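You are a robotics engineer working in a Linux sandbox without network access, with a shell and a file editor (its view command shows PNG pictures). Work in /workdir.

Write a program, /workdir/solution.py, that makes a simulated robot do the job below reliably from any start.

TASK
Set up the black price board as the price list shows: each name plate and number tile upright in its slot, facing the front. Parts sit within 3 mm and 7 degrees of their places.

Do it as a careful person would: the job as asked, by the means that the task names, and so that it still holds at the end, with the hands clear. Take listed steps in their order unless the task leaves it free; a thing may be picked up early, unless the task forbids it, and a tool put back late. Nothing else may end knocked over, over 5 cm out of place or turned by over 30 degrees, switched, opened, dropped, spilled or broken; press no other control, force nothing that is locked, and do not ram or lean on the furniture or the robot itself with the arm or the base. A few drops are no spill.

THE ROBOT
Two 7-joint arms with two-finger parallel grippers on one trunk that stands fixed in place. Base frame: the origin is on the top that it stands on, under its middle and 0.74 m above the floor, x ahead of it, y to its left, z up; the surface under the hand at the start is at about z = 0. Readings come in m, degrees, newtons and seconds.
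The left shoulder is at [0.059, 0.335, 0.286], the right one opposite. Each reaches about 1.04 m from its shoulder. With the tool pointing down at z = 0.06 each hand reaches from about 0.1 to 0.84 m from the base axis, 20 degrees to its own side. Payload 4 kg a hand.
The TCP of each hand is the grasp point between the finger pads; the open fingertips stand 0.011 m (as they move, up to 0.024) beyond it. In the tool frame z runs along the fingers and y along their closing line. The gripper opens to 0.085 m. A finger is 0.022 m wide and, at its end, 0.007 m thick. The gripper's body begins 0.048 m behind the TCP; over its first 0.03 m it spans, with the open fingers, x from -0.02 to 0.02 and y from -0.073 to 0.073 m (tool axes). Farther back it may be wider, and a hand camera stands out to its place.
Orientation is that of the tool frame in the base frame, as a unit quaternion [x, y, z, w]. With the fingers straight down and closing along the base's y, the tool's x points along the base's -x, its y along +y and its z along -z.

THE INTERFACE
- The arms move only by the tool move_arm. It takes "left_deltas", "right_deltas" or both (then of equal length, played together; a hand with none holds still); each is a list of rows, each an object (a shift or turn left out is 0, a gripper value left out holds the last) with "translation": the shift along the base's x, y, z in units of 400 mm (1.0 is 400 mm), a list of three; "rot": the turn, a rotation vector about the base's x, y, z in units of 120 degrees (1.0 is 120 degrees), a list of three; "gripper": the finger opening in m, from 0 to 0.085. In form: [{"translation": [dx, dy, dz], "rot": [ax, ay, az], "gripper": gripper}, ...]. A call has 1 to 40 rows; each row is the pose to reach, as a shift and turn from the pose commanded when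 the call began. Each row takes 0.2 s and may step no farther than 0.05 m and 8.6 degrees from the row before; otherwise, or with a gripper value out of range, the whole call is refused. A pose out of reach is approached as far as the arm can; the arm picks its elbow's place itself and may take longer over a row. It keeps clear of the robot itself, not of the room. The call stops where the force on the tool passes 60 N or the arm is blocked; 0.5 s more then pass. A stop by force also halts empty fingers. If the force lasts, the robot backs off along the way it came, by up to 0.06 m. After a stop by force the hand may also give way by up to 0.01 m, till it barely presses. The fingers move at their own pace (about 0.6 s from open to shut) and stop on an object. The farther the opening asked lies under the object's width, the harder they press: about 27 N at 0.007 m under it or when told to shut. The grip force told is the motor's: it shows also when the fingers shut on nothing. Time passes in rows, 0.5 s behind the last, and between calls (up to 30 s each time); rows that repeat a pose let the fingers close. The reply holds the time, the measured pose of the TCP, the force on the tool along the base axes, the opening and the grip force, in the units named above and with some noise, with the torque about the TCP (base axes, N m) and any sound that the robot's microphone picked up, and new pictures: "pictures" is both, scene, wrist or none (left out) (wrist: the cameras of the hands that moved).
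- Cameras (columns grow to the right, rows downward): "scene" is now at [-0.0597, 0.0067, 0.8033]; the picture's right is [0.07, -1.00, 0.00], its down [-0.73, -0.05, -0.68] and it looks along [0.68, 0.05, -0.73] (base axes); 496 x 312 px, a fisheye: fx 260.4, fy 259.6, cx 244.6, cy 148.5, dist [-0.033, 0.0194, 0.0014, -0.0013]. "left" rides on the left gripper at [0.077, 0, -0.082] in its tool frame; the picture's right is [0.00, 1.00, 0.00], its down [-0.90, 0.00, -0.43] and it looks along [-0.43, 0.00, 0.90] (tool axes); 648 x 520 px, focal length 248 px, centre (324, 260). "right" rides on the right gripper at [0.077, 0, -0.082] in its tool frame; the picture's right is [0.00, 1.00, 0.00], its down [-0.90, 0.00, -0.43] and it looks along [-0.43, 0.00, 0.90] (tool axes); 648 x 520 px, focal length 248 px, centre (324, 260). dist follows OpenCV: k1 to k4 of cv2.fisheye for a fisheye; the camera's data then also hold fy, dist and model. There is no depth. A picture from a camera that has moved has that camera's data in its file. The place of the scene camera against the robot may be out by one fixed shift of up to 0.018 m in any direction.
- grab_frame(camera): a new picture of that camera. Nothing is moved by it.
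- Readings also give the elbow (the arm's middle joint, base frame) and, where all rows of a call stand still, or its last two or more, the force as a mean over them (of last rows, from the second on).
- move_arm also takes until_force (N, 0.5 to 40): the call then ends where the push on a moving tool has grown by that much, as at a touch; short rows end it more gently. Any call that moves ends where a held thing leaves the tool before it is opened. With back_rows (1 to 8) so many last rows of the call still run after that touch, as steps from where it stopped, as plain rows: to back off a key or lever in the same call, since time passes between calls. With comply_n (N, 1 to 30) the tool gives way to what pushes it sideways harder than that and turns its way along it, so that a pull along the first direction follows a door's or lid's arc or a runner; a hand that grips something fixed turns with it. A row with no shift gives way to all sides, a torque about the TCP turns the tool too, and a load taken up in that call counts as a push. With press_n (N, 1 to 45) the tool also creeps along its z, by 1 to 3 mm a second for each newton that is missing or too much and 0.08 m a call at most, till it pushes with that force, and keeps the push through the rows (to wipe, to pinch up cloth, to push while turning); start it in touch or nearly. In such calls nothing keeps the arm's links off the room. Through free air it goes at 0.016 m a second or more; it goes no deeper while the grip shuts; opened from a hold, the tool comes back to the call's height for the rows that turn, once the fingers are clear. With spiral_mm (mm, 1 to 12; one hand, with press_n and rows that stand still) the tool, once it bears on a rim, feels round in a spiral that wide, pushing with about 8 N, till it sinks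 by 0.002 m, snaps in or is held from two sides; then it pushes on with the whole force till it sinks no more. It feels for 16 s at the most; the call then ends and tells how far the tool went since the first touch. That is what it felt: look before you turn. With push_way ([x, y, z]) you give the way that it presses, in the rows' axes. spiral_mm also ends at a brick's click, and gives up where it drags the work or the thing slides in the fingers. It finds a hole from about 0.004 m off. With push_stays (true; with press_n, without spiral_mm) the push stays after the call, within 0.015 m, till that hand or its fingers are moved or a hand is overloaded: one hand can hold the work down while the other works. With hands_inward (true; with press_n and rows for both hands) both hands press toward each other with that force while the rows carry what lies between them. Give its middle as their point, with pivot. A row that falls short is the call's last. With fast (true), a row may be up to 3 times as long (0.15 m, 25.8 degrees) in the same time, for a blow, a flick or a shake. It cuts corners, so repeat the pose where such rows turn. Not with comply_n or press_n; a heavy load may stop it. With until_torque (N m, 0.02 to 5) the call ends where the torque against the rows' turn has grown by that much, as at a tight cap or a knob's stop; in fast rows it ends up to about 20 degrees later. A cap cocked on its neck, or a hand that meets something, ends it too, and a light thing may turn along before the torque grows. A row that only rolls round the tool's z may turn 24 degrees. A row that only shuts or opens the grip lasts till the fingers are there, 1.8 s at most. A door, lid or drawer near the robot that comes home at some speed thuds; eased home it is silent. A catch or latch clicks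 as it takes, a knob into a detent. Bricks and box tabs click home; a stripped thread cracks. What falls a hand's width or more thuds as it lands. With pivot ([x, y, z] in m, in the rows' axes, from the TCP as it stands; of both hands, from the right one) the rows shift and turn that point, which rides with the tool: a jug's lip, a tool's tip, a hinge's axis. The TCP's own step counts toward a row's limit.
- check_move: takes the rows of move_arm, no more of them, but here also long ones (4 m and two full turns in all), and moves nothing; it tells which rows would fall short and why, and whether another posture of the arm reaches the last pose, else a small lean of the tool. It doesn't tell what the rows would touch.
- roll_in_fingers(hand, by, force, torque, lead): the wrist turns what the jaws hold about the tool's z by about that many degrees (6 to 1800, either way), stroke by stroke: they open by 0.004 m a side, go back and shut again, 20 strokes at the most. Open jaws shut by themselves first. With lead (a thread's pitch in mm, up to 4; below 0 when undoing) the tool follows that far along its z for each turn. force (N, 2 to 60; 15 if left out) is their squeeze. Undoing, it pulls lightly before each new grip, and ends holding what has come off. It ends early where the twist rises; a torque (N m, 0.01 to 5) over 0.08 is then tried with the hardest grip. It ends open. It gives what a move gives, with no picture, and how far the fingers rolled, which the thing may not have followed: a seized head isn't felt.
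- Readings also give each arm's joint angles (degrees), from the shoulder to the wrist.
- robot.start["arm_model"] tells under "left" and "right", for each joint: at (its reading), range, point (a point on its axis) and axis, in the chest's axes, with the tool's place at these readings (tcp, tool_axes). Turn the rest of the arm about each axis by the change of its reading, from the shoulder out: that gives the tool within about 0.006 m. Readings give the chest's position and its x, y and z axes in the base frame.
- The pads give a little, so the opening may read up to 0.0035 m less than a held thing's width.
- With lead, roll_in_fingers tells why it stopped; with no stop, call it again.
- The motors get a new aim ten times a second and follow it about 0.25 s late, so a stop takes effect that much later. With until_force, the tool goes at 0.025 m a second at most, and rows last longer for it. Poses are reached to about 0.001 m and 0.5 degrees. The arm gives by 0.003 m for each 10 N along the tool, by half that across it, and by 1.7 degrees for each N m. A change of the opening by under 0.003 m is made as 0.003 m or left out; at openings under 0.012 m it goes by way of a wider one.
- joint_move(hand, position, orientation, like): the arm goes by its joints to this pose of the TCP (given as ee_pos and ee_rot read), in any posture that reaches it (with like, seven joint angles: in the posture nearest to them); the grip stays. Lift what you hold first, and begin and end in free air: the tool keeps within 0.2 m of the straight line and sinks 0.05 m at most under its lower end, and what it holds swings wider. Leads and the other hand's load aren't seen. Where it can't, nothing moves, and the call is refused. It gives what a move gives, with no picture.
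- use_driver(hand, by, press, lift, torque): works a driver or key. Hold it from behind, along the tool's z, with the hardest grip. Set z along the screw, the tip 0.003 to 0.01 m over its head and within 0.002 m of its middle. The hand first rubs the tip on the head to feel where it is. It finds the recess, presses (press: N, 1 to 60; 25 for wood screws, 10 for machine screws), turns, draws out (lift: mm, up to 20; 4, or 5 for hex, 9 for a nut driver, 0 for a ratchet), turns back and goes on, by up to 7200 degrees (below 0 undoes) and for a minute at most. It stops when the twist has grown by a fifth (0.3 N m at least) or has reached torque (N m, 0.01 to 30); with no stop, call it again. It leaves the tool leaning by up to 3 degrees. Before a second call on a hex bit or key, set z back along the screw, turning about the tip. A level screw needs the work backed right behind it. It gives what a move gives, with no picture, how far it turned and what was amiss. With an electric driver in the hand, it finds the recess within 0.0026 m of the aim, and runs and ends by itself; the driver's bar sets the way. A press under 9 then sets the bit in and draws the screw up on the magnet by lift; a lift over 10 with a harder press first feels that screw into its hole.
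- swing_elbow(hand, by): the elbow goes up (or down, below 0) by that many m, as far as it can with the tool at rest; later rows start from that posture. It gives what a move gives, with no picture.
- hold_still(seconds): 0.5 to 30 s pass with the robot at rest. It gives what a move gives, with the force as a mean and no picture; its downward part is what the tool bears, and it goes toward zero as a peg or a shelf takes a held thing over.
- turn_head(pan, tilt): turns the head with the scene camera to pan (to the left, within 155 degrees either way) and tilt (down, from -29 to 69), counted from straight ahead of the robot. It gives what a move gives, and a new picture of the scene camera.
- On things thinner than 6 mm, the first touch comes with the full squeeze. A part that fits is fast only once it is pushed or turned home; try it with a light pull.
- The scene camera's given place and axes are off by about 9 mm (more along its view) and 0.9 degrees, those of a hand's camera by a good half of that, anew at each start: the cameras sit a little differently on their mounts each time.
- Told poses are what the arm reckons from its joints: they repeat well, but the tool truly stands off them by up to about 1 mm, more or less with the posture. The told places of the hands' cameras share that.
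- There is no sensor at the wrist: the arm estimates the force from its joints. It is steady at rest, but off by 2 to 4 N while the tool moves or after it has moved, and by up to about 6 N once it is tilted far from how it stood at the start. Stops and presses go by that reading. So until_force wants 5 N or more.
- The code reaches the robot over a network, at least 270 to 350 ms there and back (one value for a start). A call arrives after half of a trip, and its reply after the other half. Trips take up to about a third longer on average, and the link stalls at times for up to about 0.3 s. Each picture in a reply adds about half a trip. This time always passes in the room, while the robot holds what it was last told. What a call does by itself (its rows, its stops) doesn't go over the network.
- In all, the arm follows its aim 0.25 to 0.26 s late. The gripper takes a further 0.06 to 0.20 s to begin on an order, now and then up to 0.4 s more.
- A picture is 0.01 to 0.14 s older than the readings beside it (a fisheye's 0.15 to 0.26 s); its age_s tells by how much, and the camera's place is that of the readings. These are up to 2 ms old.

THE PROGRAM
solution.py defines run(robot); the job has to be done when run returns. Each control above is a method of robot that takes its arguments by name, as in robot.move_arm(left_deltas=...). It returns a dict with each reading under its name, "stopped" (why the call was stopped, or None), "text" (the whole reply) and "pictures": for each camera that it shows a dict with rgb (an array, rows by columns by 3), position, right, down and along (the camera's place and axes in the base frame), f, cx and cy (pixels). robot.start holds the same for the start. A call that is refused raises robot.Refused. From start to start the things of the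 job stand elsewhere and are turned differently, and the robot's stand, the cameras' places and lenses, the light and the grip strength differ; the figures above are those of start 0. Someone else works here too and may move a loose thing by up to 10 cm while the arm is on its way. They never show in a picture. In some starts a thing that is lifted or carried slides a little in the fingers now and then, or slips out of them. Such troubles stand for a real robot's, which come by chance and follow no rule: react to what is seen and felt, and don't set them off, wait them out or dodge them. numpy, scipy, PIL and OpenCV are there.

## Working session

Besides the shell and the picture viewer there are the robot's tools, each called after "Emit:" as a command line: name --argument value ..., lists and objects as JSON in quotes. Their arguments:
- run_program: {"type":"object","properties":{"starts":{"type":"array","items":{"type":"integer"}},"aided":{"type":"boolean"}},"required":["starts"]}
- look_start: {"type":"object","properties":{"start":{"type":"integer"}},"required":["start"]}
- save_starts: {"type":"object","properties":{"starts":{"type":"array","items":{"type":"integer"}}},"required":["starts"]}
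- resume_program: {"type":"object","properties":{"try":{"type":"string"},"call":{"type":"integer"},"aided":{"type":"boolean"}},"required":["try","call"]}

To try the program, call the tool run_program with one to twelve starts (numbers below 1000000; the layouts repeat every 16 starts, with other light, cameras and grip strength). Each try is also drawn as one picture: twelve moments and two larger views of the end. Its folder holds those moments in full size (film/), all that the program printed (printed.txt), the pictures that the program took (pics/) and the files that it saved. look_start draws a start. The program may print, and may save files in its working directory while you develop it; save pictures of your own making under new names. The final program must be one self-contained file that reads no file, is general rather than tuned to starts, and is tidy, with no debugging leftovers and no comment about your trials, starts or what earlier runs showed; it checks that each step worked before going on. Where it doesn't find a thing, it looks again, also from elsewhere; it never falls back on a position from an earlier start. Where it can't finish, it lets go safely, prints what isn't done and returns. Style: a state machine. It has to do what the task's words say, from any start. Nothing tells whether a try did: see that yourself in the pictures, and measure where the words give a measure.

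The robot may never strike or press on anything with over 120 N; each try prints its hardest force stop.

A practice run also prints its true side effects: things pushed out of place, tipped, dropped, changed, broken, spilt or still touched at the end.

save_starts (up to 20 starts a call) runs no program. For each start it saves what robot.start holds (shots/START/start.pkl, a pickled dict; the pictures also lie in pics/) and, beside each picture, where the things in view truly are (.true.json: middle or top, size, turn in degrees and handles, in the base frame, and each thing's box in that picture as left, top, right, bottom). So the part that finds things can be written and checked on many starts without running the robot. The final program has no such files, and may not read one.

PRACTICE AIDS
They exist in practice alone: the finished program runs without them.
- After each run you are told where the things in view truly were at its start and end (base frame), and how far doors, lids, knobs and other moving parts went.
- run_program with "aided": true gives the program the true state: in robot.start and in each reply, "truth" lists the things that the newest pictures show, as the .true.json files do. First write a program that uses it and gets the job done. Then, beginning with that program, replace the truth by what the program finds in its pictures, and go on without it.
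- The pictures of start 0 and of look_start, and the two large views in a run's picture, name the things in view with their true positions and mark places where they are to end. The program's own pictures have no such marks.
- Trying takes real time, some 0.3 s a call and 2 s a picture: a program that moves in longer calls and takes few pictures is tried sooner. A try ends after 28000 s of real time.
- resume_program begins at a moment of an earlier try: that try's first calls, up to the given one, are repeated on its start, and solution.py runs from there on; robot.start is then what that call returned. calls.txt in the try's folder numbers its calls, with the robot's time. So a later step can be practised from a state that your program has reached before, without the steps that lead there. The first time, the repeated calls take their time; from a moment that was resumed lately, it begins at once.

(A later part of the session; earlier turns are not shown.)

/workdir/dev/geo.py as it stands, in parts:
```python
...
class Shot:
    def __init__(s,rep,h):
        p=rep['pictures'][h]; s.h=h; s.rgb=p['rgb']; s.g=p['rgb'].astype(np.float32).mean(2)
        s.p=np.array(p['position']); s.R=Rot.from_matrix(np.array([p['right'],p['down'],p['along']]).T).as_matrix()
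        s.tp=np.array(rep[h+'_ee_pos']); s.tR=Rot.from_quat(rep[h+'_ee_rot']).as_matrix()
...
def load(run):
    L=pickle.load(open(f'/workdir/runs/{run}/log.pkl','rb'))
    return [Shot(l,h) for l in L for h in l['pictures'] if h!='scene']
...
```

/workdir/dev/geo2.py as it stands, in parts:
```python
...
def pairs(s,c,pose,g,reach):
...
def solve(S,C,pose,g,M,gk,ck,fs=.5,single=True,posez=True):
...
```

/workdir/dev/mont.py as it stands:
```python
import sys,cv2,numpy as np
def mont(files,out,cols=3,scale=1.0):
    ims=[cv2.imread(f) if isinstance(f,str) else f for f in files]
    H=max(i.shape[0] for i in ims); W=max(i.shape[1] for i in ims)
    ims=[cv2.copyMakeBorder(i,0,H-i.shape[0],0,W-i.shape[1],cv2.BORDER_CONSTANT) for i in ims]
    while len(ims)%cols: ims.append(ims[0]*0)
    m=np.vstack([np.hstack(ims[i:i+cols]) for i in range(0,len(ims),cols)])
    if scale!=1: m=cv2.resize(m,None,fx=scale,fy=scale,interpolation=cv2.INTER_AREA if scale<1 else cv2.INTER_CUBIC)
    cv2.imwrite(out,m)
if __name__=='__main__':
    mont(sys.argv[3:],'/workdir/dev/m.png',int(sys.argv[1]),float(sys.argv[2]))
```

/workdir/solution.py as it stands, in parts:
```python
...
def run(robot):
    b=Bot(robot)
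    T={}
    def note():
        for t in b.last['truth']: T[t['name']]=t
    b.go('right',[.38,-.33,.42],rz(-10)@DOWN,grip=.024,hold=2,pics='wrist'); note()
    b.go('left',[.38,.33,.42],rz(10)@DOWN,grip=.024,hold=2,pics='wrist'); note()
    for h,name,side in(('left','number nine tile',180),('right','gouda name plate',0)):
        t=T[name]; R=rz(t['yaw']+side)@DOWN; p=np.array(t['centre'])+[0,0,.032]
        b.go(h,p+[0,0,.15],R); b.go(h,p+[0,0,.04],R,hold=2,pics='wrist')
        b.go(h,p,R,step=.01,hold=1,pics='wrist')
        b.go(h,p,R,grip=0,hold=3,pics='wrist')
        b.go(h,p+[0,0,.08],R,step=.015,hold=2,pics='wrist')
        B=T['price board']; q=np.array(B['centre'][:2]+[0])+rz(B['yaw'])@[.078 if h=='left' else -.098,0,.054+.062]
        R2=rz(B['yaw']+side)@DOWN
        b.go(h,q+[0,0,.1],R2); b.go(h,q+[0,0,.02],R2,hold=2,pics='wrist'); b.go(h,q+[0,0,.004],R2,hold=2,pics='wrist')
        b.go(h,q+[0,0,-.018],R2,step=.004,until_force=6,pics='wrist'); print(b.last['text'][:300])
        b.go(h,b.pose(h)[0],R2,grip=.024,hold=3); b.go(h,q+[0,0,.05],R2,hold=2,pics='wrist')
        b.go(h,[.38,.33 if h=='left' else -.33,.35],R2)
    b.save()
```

View /workdir/dev/m.png

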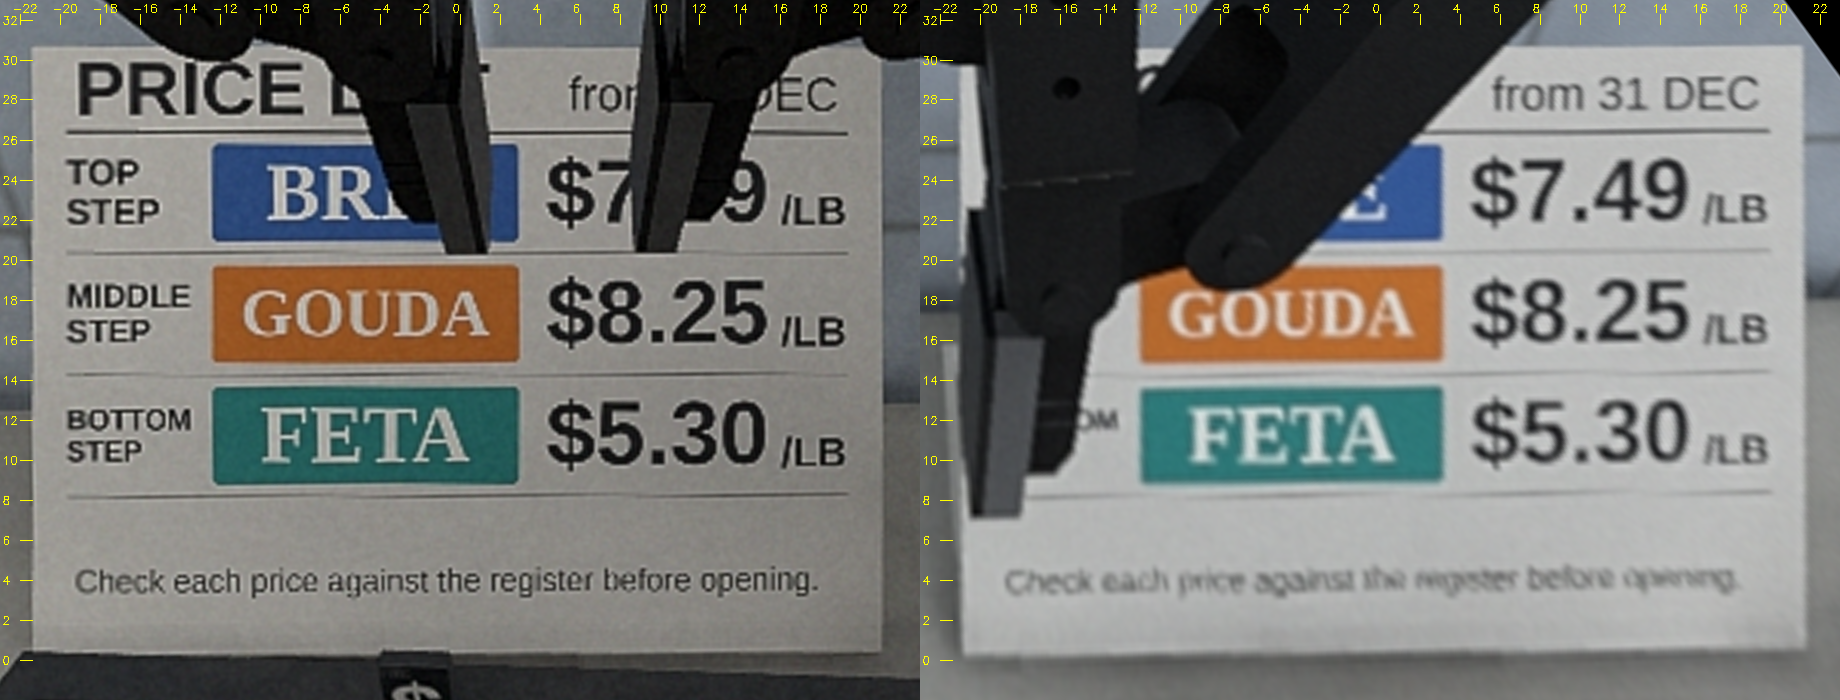

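```bash
cd /workdir; cat > dev/p1_vision.py <<'E'
"""Set up the price board as the price list shows.

Everything is found with the hand cameras, by fitting box models to the edges
in a picture. A state machine (class Job) reads the list and the racks and then
carries one part after the other from its rack to its slot on the board.

Lengths are in m and angles in degrees; poses are 4 x 4 matrices. In the frame
of a stand or part, x runs to the right as seen from its front, y to its back
and z up.
"""
import itertools
from dataclasses import dataclass

import cv2
import numpy as np
from numpy.linalg import inv, norm
from scipy.ndimage import gaussian_filter1d, map_coordinates
from scipy.optimize import least_squares, linear_sum_assignment
from scipy.spatial.transform import Rotation


class Trouble(Exception):
    """A step did not work."""


# ---------------------------------------------------------------- poses

def frame(shift=(0, 0, 0), turn=(0, 0, 0)):
    """Pose, or stack of poses, from a shift and a rotation vector."""
    axes = Rotation.from_rotvec(np.array(turn, float), degrees=True).as_matrix()
    pose = np.zeros(axes.shape[:-2] + (4, 4))
    pose[..., :3, :3], pose[..., :3, 3], pose[..., 3, 3] = axes, shift, 1
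    return pose


def offset(six):
    return frame(six[..., :3], six[..., 3:])


def shift_and_turn(pose):
    return np.r_[pose[:3, 3], Rotation.from_matrix(pose[:3, :3]).as_rotvec(degrees=True)]


def apply(pose, points):
    return np.asarray(points) @ np.swapaxes(pose[..., :3, :3], -1, -2) + (
        pose[..., None, :3, 3] if pose.ndim > 2 else pose[:3, 3])


def yaw_of(pose):
    return np.degrees(np.arctan2(pose[1, 0], pose[0, 0]))


def level(pose):
    """The nearest pose that stands upright on the table."""
    return frame((*pose[:2, 3], 0), (0, 0, yaw_of(pose)))


def raised(pose, by):
    return frame((0, 0, by)) @ pose


def unit(vectors):
    return vectors / np.maximum(norm(vectors, axis=-1, keepdims=True), 1e-12)


def wrap(angle):
    return (angle + 180) % 360 - 180


def grid(*axes):
    return np.array(list(itertools.product(*axes)), float)


# ---------------------------------------------------------------- pictures

DOWN = frame(turn=(0, 180, 0))
MOUNT = (frame(turn=(0, 0, -0.125)) @ frame((0.07695, 0, -0.0817), (0, -25.47, 0))
         @ frame(turn=(0, 0, 90)))
FINGERS = np.array([(268, 258), (380, 258), (404, 300), (455, 312), (648, 470),
                    (648, 520), (0, 520), (0, 470), (193, 312), (244, 300)])


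class View:
    """A hand camera's picture, with the poses of the camera and the tool."""

    def __init__(self, picture, mount_error):
        self.rgb = picture["rgb"].astype(np.float32)
        self.f = picture["f"]
        self.centre = np.array([picture["cx"], picture["cy"]]) - 0.5
        axes = np.array([picture["right"], picture["down"], picture["along"]]).T
        self.told = frame(picture["position"], Rotation.from_matrix(axes).as_rotvec(degrees=True))
        self.tool = self.told @ inv(MOUNT)
        self.camera = self.told @ mount_error
        self.free = np.zeros(self.rgb.shape[:2], np.uint8)
        self.free[4:-4, 4:-4] = 1
        cv2.fillPoly(self.free, [FINGERS], 0)
        self.directions = self.edge_directions()

    def project(self, pose, points):
        local = apply(inv(self.camera) @ pose, points)
        return self.centre + self.f * local[..., :2] / np.maximum(local[..., 2:], 1e-3)

    def nearest(self, image, pixels):
        """Values of an image at these pixels; those of its rim outside it."""
        rows, columns = self.free.shape
        at = (pixels + 0.5).astype(int)
        return image[at[..., 1].clip(0, rows - 1), at[..., 0].clip(0, columns - 1)]

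    def colours(self, pixels):
        return np.stack([map_coordinates(self.rgb[..., c], [pixels[..., 1], pixels[..., 0]],
                                         order=1, mode="nearest") for c in range(3)], -1)

    def edge_directions(self):
        """Normals of colour steps and of bright lines, as vectors of twice their angle."""
        smooth = cv2.GaussianBlur(self.rgb, (0, 0), 0.8)
        dx, dy = (cv2.Sobel(smooth, -1, *order, scale=1 / 8) for order in ((1, 0), (0, 1)))
        steps = np.dstack([(dx * dx - dy * dy).mean(2), (2 * dx * dy).mean(2)])
        steps /= (dx * dx + dy * dy).mean(2)[..., None] + 16
        xx, xy, yy = (cv2.Sobel(smooth.mean(2), -1, *order, scale=1 / 4)
                      for order in ((2, 0), (1, 1), (0, 2)))
        lines = np.dstack([yy - xx, -2 * xy]) * (xx + yy < 0)[..., None]
        lines /= norm(lines, axis=2, keepdims=True) + 8
        return [cv2.GaussianBlur(image, (0, 0), 1.0) for image in (steps, 1.5 * lines)]

    def table_colour(self):
        pixels = self.project(np.eye(4), grid(np.arange(0.05, 0.6, 0.01), np.arange(-0.6, 0.6, 0.01), [0]))
        colours = self.nearest(self.rgb, pixels[self.nearest(self.free, pixels) > 0])
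        plain = colours[np.ptp(colours, axis=1) < 0.2 * colours.max(1)]
        return np.median(plain, axis=0) if len(plain) else np.full(3, 128.0)

    def materials(self):
        """For each material a map, from 0 to 1, of where the picture shows it."""
        def ramp(value, low, high):
            return np.clip((value - low) / (high - low), 0, 1)

        rgb = cv2.GaussianBlur(self.rgb, (0, 0), 0.8) / self.table_colour()
        red, green, blue = np.moveaxis(rgb, 2, 0)
        light = rgb.max(2)
        chroma = np.ptp(rgb, axis=2) / (light + 0.15)
        coloured = ramp(chroma, 0.14, 0.24)
        warm = ramp((green - blue) / (np.abs(red - blue) + 0.02), 0.15, 0.3) * (red > green)
        vivid = np.maximum(ramp(chroma, 0.52, 0.62), ramp(chroma, 0.25, 0.35) * (1 - warm))
        white = ramp(light, 1.1, 1.25) * (1 - coloured)
        wood = coloured * warm
        return {"black": ramp(-light, -0.72, -0.6) * (1 - ramp(chroma, 0.25, 0.35)),
                "white": white, "vivid": vivid, "paper": ramp(light, 0.7, 0.9) * (1 - coloured),
                "tile rack": np.maximum(wood, 0.5 * white), "plate rack": np.maximum(wood, 0.7 * vivid)}


# ---------------------------------------------------------------- model fitting

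STEP, LINE, LINE_END = range(3)


class Model:
    """A rigid thing: boxes that hide what is behind them, marks to fit, and
    patches of known material for finding it from afar."""

    def __init__(self):
        self.boxes, self.marks, self.patches, self.rim = [], [], [], []

    def add_box(self, middle, size):
        self.boxes.append((np.subtract(middle, np.divide(size, 2)), np.add(middle, np.divide(size, 2))))

    def add_edge(self, start, end, kind=STEP, pitch=0.008):
        span = np.subtract(end, start)
        count = max(3, round(norm(span) / pitch))
        for share in (np.arange(count) + 1) / (count + 1):
            self.marks.append((*(start + share * span), *unit(span), kind))

    def add_outline(self, corners, pitch=0.008):
        for start, end in zip(corners, np.roll(corners, 1, axis=0)):
            self.add_edge(start, end, pitch=pitch)

    def visible_marks(self, view, pose, masked):
        marks = np.array(self.marks)
        rays = apply(inv(pose), view.camera[:3, 3]) - marks[:, :3]
        rays[rays == 0] = 1e-9
        shown = np.ones(len(marks), bool)
        for low, high in self.boxes:
            cuts = (np.array([low + 1e-4, high - 1e-4])[:, None] - marks[:, :3]) / rays
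            shown &= cuts.max(0).min(1) < np.maximum(cuts.min(0).max(1), 0)
        if masked:
            shown &= view.nearest(view.free, view.project(pose, marks[:, :3])) > 0
        return marks[shown]


def rectangle(middle, size):
    """Corners of a level rectangle."""
    return middle + np.array([(-1, -1, 0), (1, -1, 0), (1, 1, 0), (-1, 1, 0)]) * (size[0] / 2, size[1] / 2, 0)


def mark_normals(view, pose, marks):
    """Where the marks fall in the picture, and the directions across them."""
    pixels = view.project(pose, marks[:, :3])
    along = unit(view.project(pose, marks[:, :3] + 1e-3 * marks[:, 3:6]) - pixels)
    return pixels, np.where(marks[:, 6:] == LINE_END, along, along[:, ::-1] * (-1, 1))


def sweep(view, model, pose, offsets, masked=True):
    """Of these offsets from a pose, the one whose marks lie best on the picture's edges."""
    marks = model.visible_marks(view, pose, masked)
    marks = marks[marks[:, 6] != LINE_END]
    marks = marks[::len(marks) // 400 + 1]
    x, y = mark_normals(view, pose, marks)[1].T
    doubled = np.stack([x * x - y * y, 2 * x * y], 1)
    poses = pose @ offset(offsets)
    score = -1e-3 * norm(offsets / np.maximum(np.abs(offsets).max(0), 1e-9), axis=1)
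    for kind in (STEP, LINE):
        some = marks[:, 6] == kind
        seen = view.nearest(view.directions[kind], view.project(poses, marks[some, :3]))
        score += np.einsum("pmk,mk->p", seen, doubled[some])
    return poses[score.argmax()]


def trace(view, pose, marks, reach):
    """The picture's edges within reach (pixels) of the marks: places, normals, which were found."""
    pixels, normals = mark_normals(view, pose, marks)
    across = np.arange(-reach - 3, reach + 3.1, 0.25)
    sideways = normals[:, ::-1] * (-1, 1) * np.where(marks[:, 6:] == LINE_END, 0.4, 1)
    profiles = np.mean([view.colours((pixels + side * sideways)[:, None] + normals[:, None] * across[:, None])
                        for side in (-1, 0, 1)], axis=0)
    steps = norm(gaussian_filter1d(profiles, 3, axis=1, order=1), axis=2) * 4 / np.sqrt(3)
    lines = gaussian_filter1d(profiles.mean(2), 4.5, axis=1, order=2) * -16
    response = np.where(marks[:, 6:] == LINE, lines, steps)
    before, middle, after = response[:, :-2], response[:, 1:-1], response[:, 2:]
    across = across[1:-1]
    peak = (middle > before) & (middle >= after) & (middle > 2.5) & (np.abs(across) <= reach)
    merit = peak * np.sqrt(np.abs(middle)) * np.exp(-(across / reach) ** 2)
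    best = np.arange(len(marks)), merit.argmax(1)
    bend = np.minimum((before - 2 * middle + after)[best], -1e-6)
    found = across[best[1]] + (0.125 * (before - after)[best] / bend).clip(-0.2, 0.2)
    return pixels + normals * found[:, None], normals, peak[best]


@dataclass
class Fit:
    pose: np.ndarray
    marks: np.ndarray
    matched: np.ndarray

    @property
    def quality(self):
        return self.matched.sum() / (len(self.matched) + 10)


def fit(view, model, prior, spread, start=None, masked=True, reaches=(3, 2, 1.5)):
    """Fit a model's marks to a picture. Spread: how far the pose may be from the prior, by axis."""
    spread = np.array(spread, float)
    six = np.zeros(6) if start is None else shift_and_turn(inv(prior) @ start) / spread
    probes = np.vstack([np.zeros(6), 1e-3 * np.eye(6)])
    for reach in reaches:
        pose = prior @ offset(six * spread)
        marks = model.visible_marks(view, pose, masked)
        if len(marks) < 6:
            return Fit(pose, marks, np.zeros(len(marks), bool))
        places, normals, found = trace(view, pose, marks, reach)
        for tolerance in (reach / 2, reach / 3, reach / 4, reach / 4):
            misses = ((view.project(prior @ offset((six + probes) * spread), marks[:, :3]) - places)
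                      * normals).sum(2)
            slopes = (misses[1:] - misses[0]) / 1e-3
            weighted = slopes * found / (1 + (misses[0] / tolerance) ** 2) / 0.4 ** 2
            six -= np.linalg.solve(weighted @ slopes.T + np.eye(6), weighted @ misses[0] + six)
    return Fit(prior @ offset(six * spread), marks, found & (np.abs(misses[0]) < 0.8))


def track(view, model, pose, calibrated, span=6):
    """Fit a thing that stands on the table near this pose."""
    pixel = norm(view.camera[:3, 3] - pose[:3, 3] - (0, 0, 0.06)) / view.f
    shifts = 2 * pixel * np.arange(-span, span + 1)
    turns = np.degrees(2 * pixel / 0.12) * np.arange(-4, 5)
    heights = [0] if calibrated else [-0.008, 0, 0.008]
    start = sweep(view, model, pose, grid(shifts, shifts, heights, [0], [0], turns))
    height, tilt = (0.0015, 0.2) if calibrated else (0.008, 0.8)
    return fit(view, model, level(start), (0.02, 0.02, height, tilt, tilt, 5), start)


def search(view, model, calibrated):
    """The best fit of a thing that may stand anywhere on the table."""
    maps = view.materials()
    maps = {name: np.where(view.free, image, 0.3) for name, image in maps.items()}
    material, points = model.patches[0]
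    spots = grid(np.arange(0.05, 0.7, 0.01), np.arange(-0.7, 0.7, 0.01), [0])
    pixels = view.project(np.eye(4), spots + (0, 0, points[:, 2].mean()))
    spots = spots[view.nearest(cv2.blur(maps[material], (21, 21)) * view.free, pixels) > 0.35]
    guesses = []
    for yaw in range(0, 360, 6):
        poses = frame(spots, np.tile((0, 0, yaw), (len(spots), 1)))
        score = sum(view.nearest(maps[name], view.project(poses, points)).mean(1)
                    for name, points in model.patches)
        if model.rim:
            rim = [view.nearest(maps[material], view.project(poses, points)) for points in model.rim]
            score -= np.min(rim, axis=0).mean(1)
        guesses += [(score[k], yaw, spots[k]) for k in np.argsort(-score)[:40]]
    tried = []
    for _, yaw, spot in sorted(guesses, key=lambda guess: -guess[0]):
        if len(tried) < 8 and all(abs(wrap(yaw - y)) > 10 or norm(spot - s) > 0.025 for y, s in tried):
            tried.append((yaw, spot))
    fits = [track(view, model, frame(spot, (0, 0, yaw)), calibrated) for yaw, spot in tried]
    return max(fits, key=lambda found: found.matched.sum() * found.quality, default=None)


def mount_error(sightings):
    """How a camera sits off its told place, from (view, board's pose) pairs."""
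    corners = grid((-0.12, 0.12), (-0.06, 0.06), (0.02, 0.09))
    seen = [apply(inv(view.camera) @ pose, corners) for view, pose in sightings]
    guess = level(sightings[-1][1])

    def misfit(values):
        board = apply(guess @ offset(values[6:]), corners)
        misses = [apply(view.told @ offset(values[:6]), local) - board
                  for (view, _), local in zip(sightings, seen)]
        spread = (0.006, 0.006, 0.006, 0.7, 0.7, 0.7, 1, 1, 0.0005, 0.1, 0.1, 10)
        return np.r_[np.ravel(misses) / 0.001, values / spread]

    return offset(least_squares(misfit, np.zeros(12), x_scale="jac").x[:6])


# ---------------------------------------------------------------- the things of the job

TILE, PLATE, THICK, TALL = 0.04, 0.12, 0.008, 0.06
FLOOR, DEPTH, PLAY = 0.01, 0.014, 0.0008


@dataclass(eq=False)
class Slot:
    stand: "Stand"
    row: int
    x: float
    width: float
    filled: bool

    @property
    def seat(self):
        """Pose of the middle of a seated part, in the stand's frame."""
        y, top = self.stand.step(self.row)
        return frame((self.x, y, top - DEPTH + TALL / 2))


class Stand:
    """A flight of steps with slots in them: the board or a rack."""

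    def __init__(self, name, material, width, rows, run, rise, slots, filled):
        self.name, self.material, self.width = name, material, width
        self.rows, self.run, self.rise = rows, run, rise
        self.slots = [Slot(self, row, x, size, filled) for row in range(rows) for x, size in slots]
        self.pose = None

    def step(self, row):
        return (row - (self.rows - 1) / 2) * self.run, FLOOR + DEPTH + row * self.rise

    def model(self):
        model, tops, rim = Model(), [], []
        for row in range(self.rows):
            y, top = self.step(row)
            model.add_box((0, y, top / 2), (self.width, self.run, top))
            corners = rectangle((0, y, top), (self.width, self.run))
            for side in range(4):
                if side != 2 or row == self.rows - 1:
                    model.add_edge(corners[side], corners[(side + 1) % 4], pitch=0.012)
            tops += list(grid(np.linspace(-0.44, 0.44, 8) * self.width, (y - 0.017, y + 0.017), [top]))
            rim += list(grid((-self.width / 2 - 0.015, self.width / 2 + 0.015), (y - 0.015, y + 0.015), [top]))
        for row, side in ((0, -1), (self.rows - 1, 1)):
            y, top = self.step(row)
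            rim += list(grid(np.linspace(-0.4, 0.4, 6) * self.width, [y + side * (self.run / 2 + 0.015)], [top]))
        model.patches.append((self.material, np.array(tops)))
        model.rim = [np.array(rim), np.array(rim) * (1, 1, 0)]
        for slot in self.slots:
            if slot.filled:
                model.add_box(slot.seat[:3, 3], (slot.width, THICK, TALL))
        self.add_details(model)
        return model

    def add_details(self, model):
        raise NotImplementedError


class Rack(Stand):
    def add_details(self, model):
        tops = []
        for slot in self.slots:
            if slot.filled:
                top = slot.seat[:3, 3] + (0, 0, TALL / 2)
                model.add_outline(rectangle(top, (slot.width, THICK)))
                tops += [top + (share * slot.width, 0, 0) for share in (-0.3, 0, 0.3)]
        if tops:
            model.patches.append(("white" if self.slots[0].width == TILE else "vivid", np.array(tops)))


class Board(Stand):
    TABS = ((-0.022, 0.026, 0.04), (0.048, 0.01, 0.012), (0.164, 0.026, 0.03))

    def __init__(self):
        super().__init__("price board", "black", 0.356, 3, 0.058, 0.03,
                         [(-0.098, PLATE), (0.018, TILE), (0.078, TILE), (0.124, TILE)], False)

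    def add_details(self, model):
        for row in range(self.rows):
            y, top = self.step(row)
            for x, width, height in self.TABS:
                model.add_box((x, y, top + height / 2), (width + 0.002, 0.008, height))
        for slot, side in itertools.product(self.slots, (-1, 1)):
            y, top = self.step(slot.row)
            ends = grid(slot.x + np.array([-1, 1]) * (slot.width / 2 + PLAY), [y + side * 0.00605], [top])
            model.add_edge(*ends, LINE)
            model.marks += 2 * [(*end, 1, 0, 0, LINE_END) for end in ends]


class PriceList:
    """The leaning card: for each step, from the lowest up, a coloured label and three digits."""
    name = "price list"
    CARD = frame((0, -0.0965, 0), (60, 0, 0))
    ROWS, DIGITS = (0.1125, 0.173, 0.2335), (0.08, 0.117, 0.142)
    LABEL_X, LABEL = -0.045, (0.152, 0.048)

    def __init__(self):
        self.pose = None

    def label_points(self, row):
        """Points on a label, around its lettering."""
        return apply(self.CARD, grid(self.LABEL_X + np.linspace(-0.065, 0.065, 8),
                                     self.ROWS[row] + np.array([-0.018, 0.018]), [0]))

    def model(self):
        model = Model()
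        model.add_outline(apply(self.CARD, rectangle((0, 0.155, 0), (0.42, 0.304))), 0.02)
        for y in self.ROWS:
            model.add_outline(apply(self.CARD, rectangle((self.LABEL_X, y, 0), self.LABEL)))
        paper = np.r_[grid((-0.13, 0.038), self.ROWS, [0]), grid(np.linspace(-0.19, 0.19, 8), (0.02, 0.065), [0])]
        model.patches = [("vivid", np.vstack([self.label_points(row) for row in range(3)])),
                         ("paper", apply(self.CARD, paper))]
        return model


def part_model(width):
    model = Model()
    model.add_box((0, 0, 0), (width, THICK, TALL))
    top, bottom = (rectangle((0, 0, z), (width, THICK)) for z in (TALL / 2, -TALL / 2))
    model.add_outline(top, 0.005)
    model.add_outline(bottom, 0.005)
    for start, end in zip(top, bottom):
        model.add_edge(start, end, pitch=0.006)
    return model


# ---------------------------------------------------------------- reading

def glyph(view, pose, size):
    """The dark sign on a patch of this size about a pose's origin (x right, y up), scaled to a norm."""
    def patch(x, y):
        points = np.stack(np.broadcast_arrays(x[None, :], y[:, None], 0.0), -1)
        return view.colours(view.project(pose, points.reshape(-1, 3))).mean(1).reshape(len(y), len(x))

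    x, y = np.linspace(-0.5, 0.5, 36) * size[0], np.linspace(0.5, -0.5, 48) * size[1]
    grey = patch(x, y)
    dark, light = np.percentile(grey, (3, 85))
    ink = ((light - grey) / max(light - dark, 1)).clip(0, 1)
    count, pieces, stats, middles = cv2.connectedComponentsWithStats((ink > 0.45).astype(np.uint8))
    if count < 2 or light - dark < 0.25 * light:
        return np.zeros(24 * 18)
    central = stats[1:, 4] / (1 + (norm(middles[1:] - (18, 24), axis=1) / 8) ** 2)
    ink *= cv2.dilate((pieces == 1 + central.argmax()).astype(np.uint8), np.ones((5, 5), np.uint8))
    moments = cv2.moments(ink)
    scale = np.sqrt(moments["mu02"] / moments["m00"]) / 5.5
    aspect = (x[1] - x[0]) / (y[0] - y[1])
    warp = np.array([[scale / aspect, 0, moments["m10"] / moments["m00"] - 8.5 * scale / aspect],
                     [0, scale, moments["m01"] / moments["m00"] - 11.5 * scale]])
    sign = cv2.warpAffine(ink, warp, (18, 24), flags=cv2.INTER_LINEAR | cv2.WARP_INVERSE_MAP)
    sign = cv2.GaussianBlur(sign, (0, 0), 0.7) - cv2.GaussianBlur(sign, (0, 0), 3)
    return unit((sign - sign.mean()).ravel())


def hue(view, pose, points):
    """The colour at these points as a unit vector, whatever its brightness and paleness."""
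    colour = np.median(view.colours(view.project(pose, points)), axis=0) / view.table_colour()
    return unit(colour - colour.mean())


def part_look(view, pose, width):
    """What tells a part at this pose from the others: a plate's colour or a tile's digit."""
    if width == PLATE:
        return hue(view, pose, grid(np.linspace(-0.05, 0.05, 15), [0], [TALL / 2]))
    return glyph(view, pose @ frame((0, -THICK / 2, 0.006), (90, 0, 0)), (0.032, 0.042))


def listed_look(view, pose, slot):
    """The same for what the price list at this pose shows for a slot of the board."""
    if slot.width == PLATE:
        return hue(view, pose, PriceList().label_points(slot.row))
    column = [other for other in slot.stand.slots if other.row == slot.row].index(slot) - 1
    place = frame((PriceList.DIGITS[column], PriceList.ROWS[slot.row] + 0.001, 0))
    return glyph(view, pose @ PriceList.CARD @ place, (0.028, 0.042))


def new_things():
    return (Board(),
            Rack("number rack", "tile rack", 0.22, 3, 0.058, 0.03,
                 [(x, TILE) for x in (-0.081, -0.027, 0.027, 0.081)], True),
            Rack("plate rack", "plate rack", 0.15, 4, 0.052, 0.026, [(0, PLATE)], True),
            PriceList())
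E
cat > dev/t_search.py <<'E'
import pickle,json,time,sys
from p1_vision import *
from mont import mont
def truth(i):
    T={}
    for c in ['scene','left','right']:
        for t in json.load(open(f'/workdir/shots/{i}/pics/000_{c}.true.json'))['things']: T[t['name']]=frame((*t['centre'][:2],0),(0,0,t['yaw']))
    if 'plate rack' not in T: T['plate rack']=T['gouda name plate']@frame((0,-.078,0))
    for k,v in {4:(.267,.502,-126),5:(.41,.479,-92),10:(.206,.167,-83)}.items():
        if k==i: T['number rack']=frame((*v[:2],0),(0,0,v[2]))
    if i==0: T['price list']=frame((.597,-.049,0),(0,0,-91))
    return T
def draw(v,f,z=2):
    im=cv2.resize(v.rgb[...,::-1].astype(np.uint8),None,fx=z,fy=z,interpolation=cv2.INTER_CUBIC)
    for ff in (f if isinstance(f,list) else [f]):
      if len(ff.marks):
        for u,m in zip(v.project(ff.pose,ff.marks[:,:3]),ff.matched): cv2.circle(im,tuple(((u*z+(z-1)/2)*16).astype(int).clip(-9999,99999).tolist()),18,(0,255,0) if m else (0,0,255),-1,cv2.LINE_AA,4)
    return im
if __name__=='__main__':
  for i in range(16):
    s=pickle.load(open(f'/workdir/shots/{i}/start.pkl','rb')); T=truth(i); line=f'{i:2d} '
    for h in('left','right'):
        v=View(s['pictures'][h],np.eye(4)); t0=time.time()
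        for th in new_things():
            f=search(v,th.model(),False)
            if f is None: line+=' none'.ljust(19); continue
            e=shift_and_turn(inv(T[th.name])@f.pose) if th.name in T else np.full(6,np.nan)
            line+=f' {f.quality:.2f}/{len(f.marks):3d} {norm(e[:2])*1000:3.0f},{e[5]:4.0f} '
        line+=f'|{time.time()-t0:.0f}s|'
    print(line,flush=True)
E
cd dev; python3 t_search.py
```

```text
 0  0.97/353   6,  -0  0.95/266   4,  -0  0.31/144 358, 100  0.79/104   6,  -0 |3s| 0.97/418   4,   0  0.86/172   4,   0  0.94/221   3,  -0  0.32/175 327,-176 |3s|
 1  0.18/172  82,  -2  0.37/206 318,-176  0.33/129 422, 129  0.93/141   3,   0 |2s| 0.95/416   3,   0  0.94/163   1,   0  0.94/219   5,   1  0.32/138 378, 179 |3s|
 2  0.76/336  19,   0  0.93/285   4,   1  0.35/145 439, 101  0.91/102 nan, nan |2s| 0.97/416   6,  -0  0.91/203   5,   0  0.95/231   7,   0  0.48/ 61 nan, nan |3s|
 3  0.79/223   6,   0  0.94/265   1,   0  0.30/159 425, 102  0.92/146   2,   1 |2s| 0.39/290  54,   0  0.32/249 314, -10  0.30/145 533,-146  0.87/160   2,   0 |2s|
 4  0.93/352  11,  -0  0.95/228  10,   0  0.41/155 491, 126  0.89/166  13,  -1 |3s| 0.98/411   7,   0  0.44/207 710,  36  0.91/164   7,   0  0.18/145 405,-150 |2s|
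 5  0.15/254 165,  90  0.90/260   4,   0  0.41/187 707, 176  none              |2s| 0.95/399   6,  -1  0.32/134  62,  -5  0.88/ 79   6,  -1  0.44/ 51 124,-162 |2s|
 6  0.28/250  70,  -0  0.39/219 440, 163  0.29/203 562,  36  0.93/187   6,  -0 |2s| 0.96/409   4,   0  0.13/258 750,  31  0.45/116 688, 158  0.91/168   3,   0 |3s|
 7  0.76/218  11,   0  0.95/289   2,  -0  0.33/170 479,  86  0.92/153 nan, nan |3s| 0.97/418  13,   0  0.94/213  14,   0  0.94/190  12,   0  0.54/166 nan, nan |3s|
 8  0.80/338   5,   1  0.42/273 559,   4  0.50/208 492, 153  0.94/184   3,  -0 |3s| 0.29/190  32,   0  0.37/276 527,   2  0.29/ 95 615,-147  0.90/116   5,  -1 |2s|
 9  0.58/266  75,   0  0.96/276   3,   0  0.42/ 86 445, 142  0.90/119   5,  -1 |2s| 0.85/158   4,   0  0.38/185 352,-154  0.87/156   3,  -0  0.90/160   5,  -0 |2s|
10  0.89/253   4,  -0  0.36/274 478,   2  0.30/164 388, 131  0.93/151   8,  -1 |2s| 0.96/415   2,   1  0.07/241 738,  71  0.92/165   2,   0  0.38/149  86,  -4 |3s|
11  0.84/187   7,   0  0.96/266   5,  -0  0.23/221 542,-109  0.25/164 101,-146 |2s| 0.95/230  15,  -0  0.37/283 305,-177  0.96/232  12,  -1  0.92/159  16,  -1 |3s|
12  0.33/285  54,   0  0.33/254 416,   6  0.48/183 589, 156  0.90/124   5,  -0 |2s| 0.88/177   6,  -0  0.37/275 370,   7  0.44/ 58 725,-140  0.88/107   6,   0 |2s|
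13  0.95/358  13,   1  0.95/286  11,   1  0.41/172 394,   4  0.91/131  12,   0 |3s| 0.93/349   7,   0  0.28/286 715,-180  0.95/232   7,  -0  0.90/153   5,   0 |3s|
14  0.94/202   8,  -1  0.94/185   4,  -1  0.38/111 442, 135  0.94/160  10,  -1 |2s| 0.95/415   2,   0  0.36/229 388, 110  0.94/231   3,   1  0.61/161  42,   0 |3s|
15  0.96/406   9,  -0  0.94/182   8,  -0  0.57/ 70 555,-170  0.89/109  11,  -1 |2s| 0.95/398   5,   0  0.16/253 773, -88  0.32/158 620,-132  0.90/174   2,   0 |3s|
```

```bash
cd /workdir
cd dev; cat > t_cal.py <<'E'
from t_search import *
np.set_printoptions(precision=2,suppress=True,linewidth=200)
L=pickle.load(open('/workdir/runs/004_start0/log.pkl','rb')); T=truth(0)
P=[(h,l['pictures'][h],l) for l in L for h in l['pictures']]
board,nr,pr,lst=new_things()
def mm(p): s=shift_and_turn(p); return np.r_[s[:3]*1000,s[3:]]
print('mount',np.mean([mm(inv(frame(l[h+'_ee_pos'],Rotation.from_quat(l[h+'_ee_rot']).as_rotvec(degrees=True)))@View(p,np.eye(4)).tool) for h,p,l in P],0))
E={}
for h,idx in(('left',range(1,14)),('right',range(30,39))):
    S=[]
    for i in idx:
        v=View(P[i][1],np.eye(4)); f=track(v,board.model(),T['price board'],False); S.append((v,f.pose))
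    E[h]=mount_error(S); print(h,mm(E[h]))
    for sub in(S[::2],S[1::2],S[:5],S[4:]): print('   sub',mm(mount_error(sub)))
    for i in idx:
        v=View(P[i][1],E[h]); f=track(v,board.model(),T['price board'],True); print('  ',round(f.quality,2),mm(inv(T['price board'])@f.pose))
v=View(P[0][1],E['left']); fl=search(v,lst.model(),True); print(fl.quality)
want=[listed_look(v,fl.pose,s) for s in board.slots]
ims=[w.reshape(24,18) for w in want if len(w)>3]+[np.zeros((24,18))]*3
for i in(17,18):
    v=View(P[i][1],E['left']); f=track(v,nr.model(),T['number rack'],True); print(f.quality,mm(inv(T['number rack'])@f.pose))
    have=[part_look(v,f.pose@s.seat,TILE) for s in nr.slots]; ims+=[w.reshape(24,18) for w in have]
print(np.array([w for w in want if len(w)>3])@np.array(have).T)
v=View(P[23][1],E['right']); f=track(v,pr.model(),T['plate rack'],True); print(f.quality,mm(inv(T['plate rack'])@f.pose))
print(np.array([w for w in want if len(w)==3])@np.array([part_look(v,f.pose@s.seat,PLATE) for s in pr.slots]).T)
mont([cv2.cvtColor((128+i*900).clip(0,255).astype(np.uint8),8) for i in ims],'m.png',12,4)
E
python3 t_cal.py
```

```text
mount [-0.    0.04 -0.   -0.02  0.   -0.  ]
left [-0.34  4.17 -9.46 -0.58  0.28 -0.41]
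   sub [-0.92  3.11 -9.76 -0.71  0.29 -0.3 ]
   sub [ 0.46  5.02 -8.76 -0.47  0.5  -1.08]
   sub [ 1.05  2.84 -9.56 -0.61 -0.01 -0.54]
   sub [-1.03  4.12 -9.53 -0.6   0.29 -0.33]
   0.97 [ 0.18 -0.08  0.15 -0.25 -0.1   0.23]
   0.96 [ 0.22  0.24 -0.05  0.02 -0.11  0.2 ]
   0.94 [-0.06 -0.36  0.25 -0.17 -0.16  0.23]
   0.92 [ 0.04 -0.56  0.03 -0.23 -0.11  0.24]
   0.93 [-0.31 -0.96 -0.11 -0.18 -0.03  0.25]
   0.94 [ 0.01 -0.44 -0.58 -0.13 -0.14  0.22]
   0.94 [ 0.2  -0.8  -0.09 -0.1  -0.19  0.21]
   0.93 [ 0.41 -1.12 -0.21 -0.11 -0.03  0.25]
   0.91 [ 1.   -0.87 -0.16 -0.07  0.04  0.23]
   0.93 [ 0.97 -0.66  0.02 -0.16  0.08  0.22]
   0.9 [ 0.8   0.06 -0.37 -0.26  0.13  0.21]
   0.91 [ 1.01 -0.53  0.13 -0.19  0.01  0.21]
   0.94 [ 0.65 -0.8  -0.04 -0.04  0.02  0.25]
right [-0.46  1.14 -1.57 -0.2  -0.14  0.01]
   sub [-0.45  0.6  -1.23 -0.19 -0.15  0.02]
   sub [-0.47  1.3  -1.26 -0.23 -0.14 -0.12]
   sub [-0.53  1.16 -1.01 -0.21 -0.06  0.01]
   sub [-0.77  0.6  -1.57 -0.24 -0.13  0.05]
   0.93 [ 0.21 -1.85  0.68 -0.12  0.02  0.1 ]
   0.76 [-4.26 -1.76  0.12 -0.43  0.07  0.08]
   0.9 [-0.05 -1.69  0.68 -0.16  0.04  0.11]
   0.91 [ 0.37 -1.66  0.48 -0.24  0.05  0.1 ]
   0.92 [ 0.78 -1.54  0.61 -0.17  0.02  0.08]
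   0.91 [ 0.77 -1.39  0.74 -0.18  0.05  0.09]
   0.97 [ 0.31 -1.42  0.65 -0.21  0.04  0.08]
   0.97 [ 0.49 -1.51  0.58 -0.21  0.04  0.11]
   0.97 [-0.05 -1.02  0.45  0.01  0.06  0.09]
0.8791208791208791
0.9067164179104478 [-0.02 -0.06 -0.05 -0.14  0.04  0.41]
0.8875968992248062 [ 0.13 -0.22 -0.12 -0.08 -0.02  0.44]
[[ 0.63 -0.02 -0.02  0.15  0.56  0.31  0.97  0.93  0.84  0.01  0.78  0.71]
 [ 0.34  0.29  0.35  0.31  0.92  0.38  0.55  0.52  0.41  0.31  0.65  0.61]
 [ 0.87 -0.21 -0.22  0.22  0.49  0.41  0.72  0.68  0.8   0.1   0.81  0.84]
 [ 0.72 -0.08 -0.12  0.33  0.64  0.35  0.74  0.69  0.76  0.13  0.96  0.78]
 [ 0.3   0.27  0.28  0.34  0.61  0.35  0.4   0.38  0.39  0.51  0.53  0.52]
 [ 0.64 -0.03 -0.02  0.16  0.55  0.29  0.96  0.91  0.85  0.02  0.79  0.72]
 [ 0.03  0.16  0.24  0.03  0.13  0.2  -0.08 -0.06 -0.1   0.93  0.05  0.16]
 [ 0.3   0.2   0.22  0.4   0.45  0.96  0.38  0.38  0.36  0.15  0.35  0.28]
 [ 0.74 -0.16 -0.12  0.13  0.39  0.32  0.56  0.5   0.61  0.2   0.66  0.95]]
0.9494949494949495 [ 0.1  -0.65 -0.3   0.08  0.06 -0.18]
[[ 0.78 -1.    1.   -0.91]
 [-0.97  0.91 -0.91  1.  ]
 [ 0.96 -0.57  0.57 -0.86]]
```

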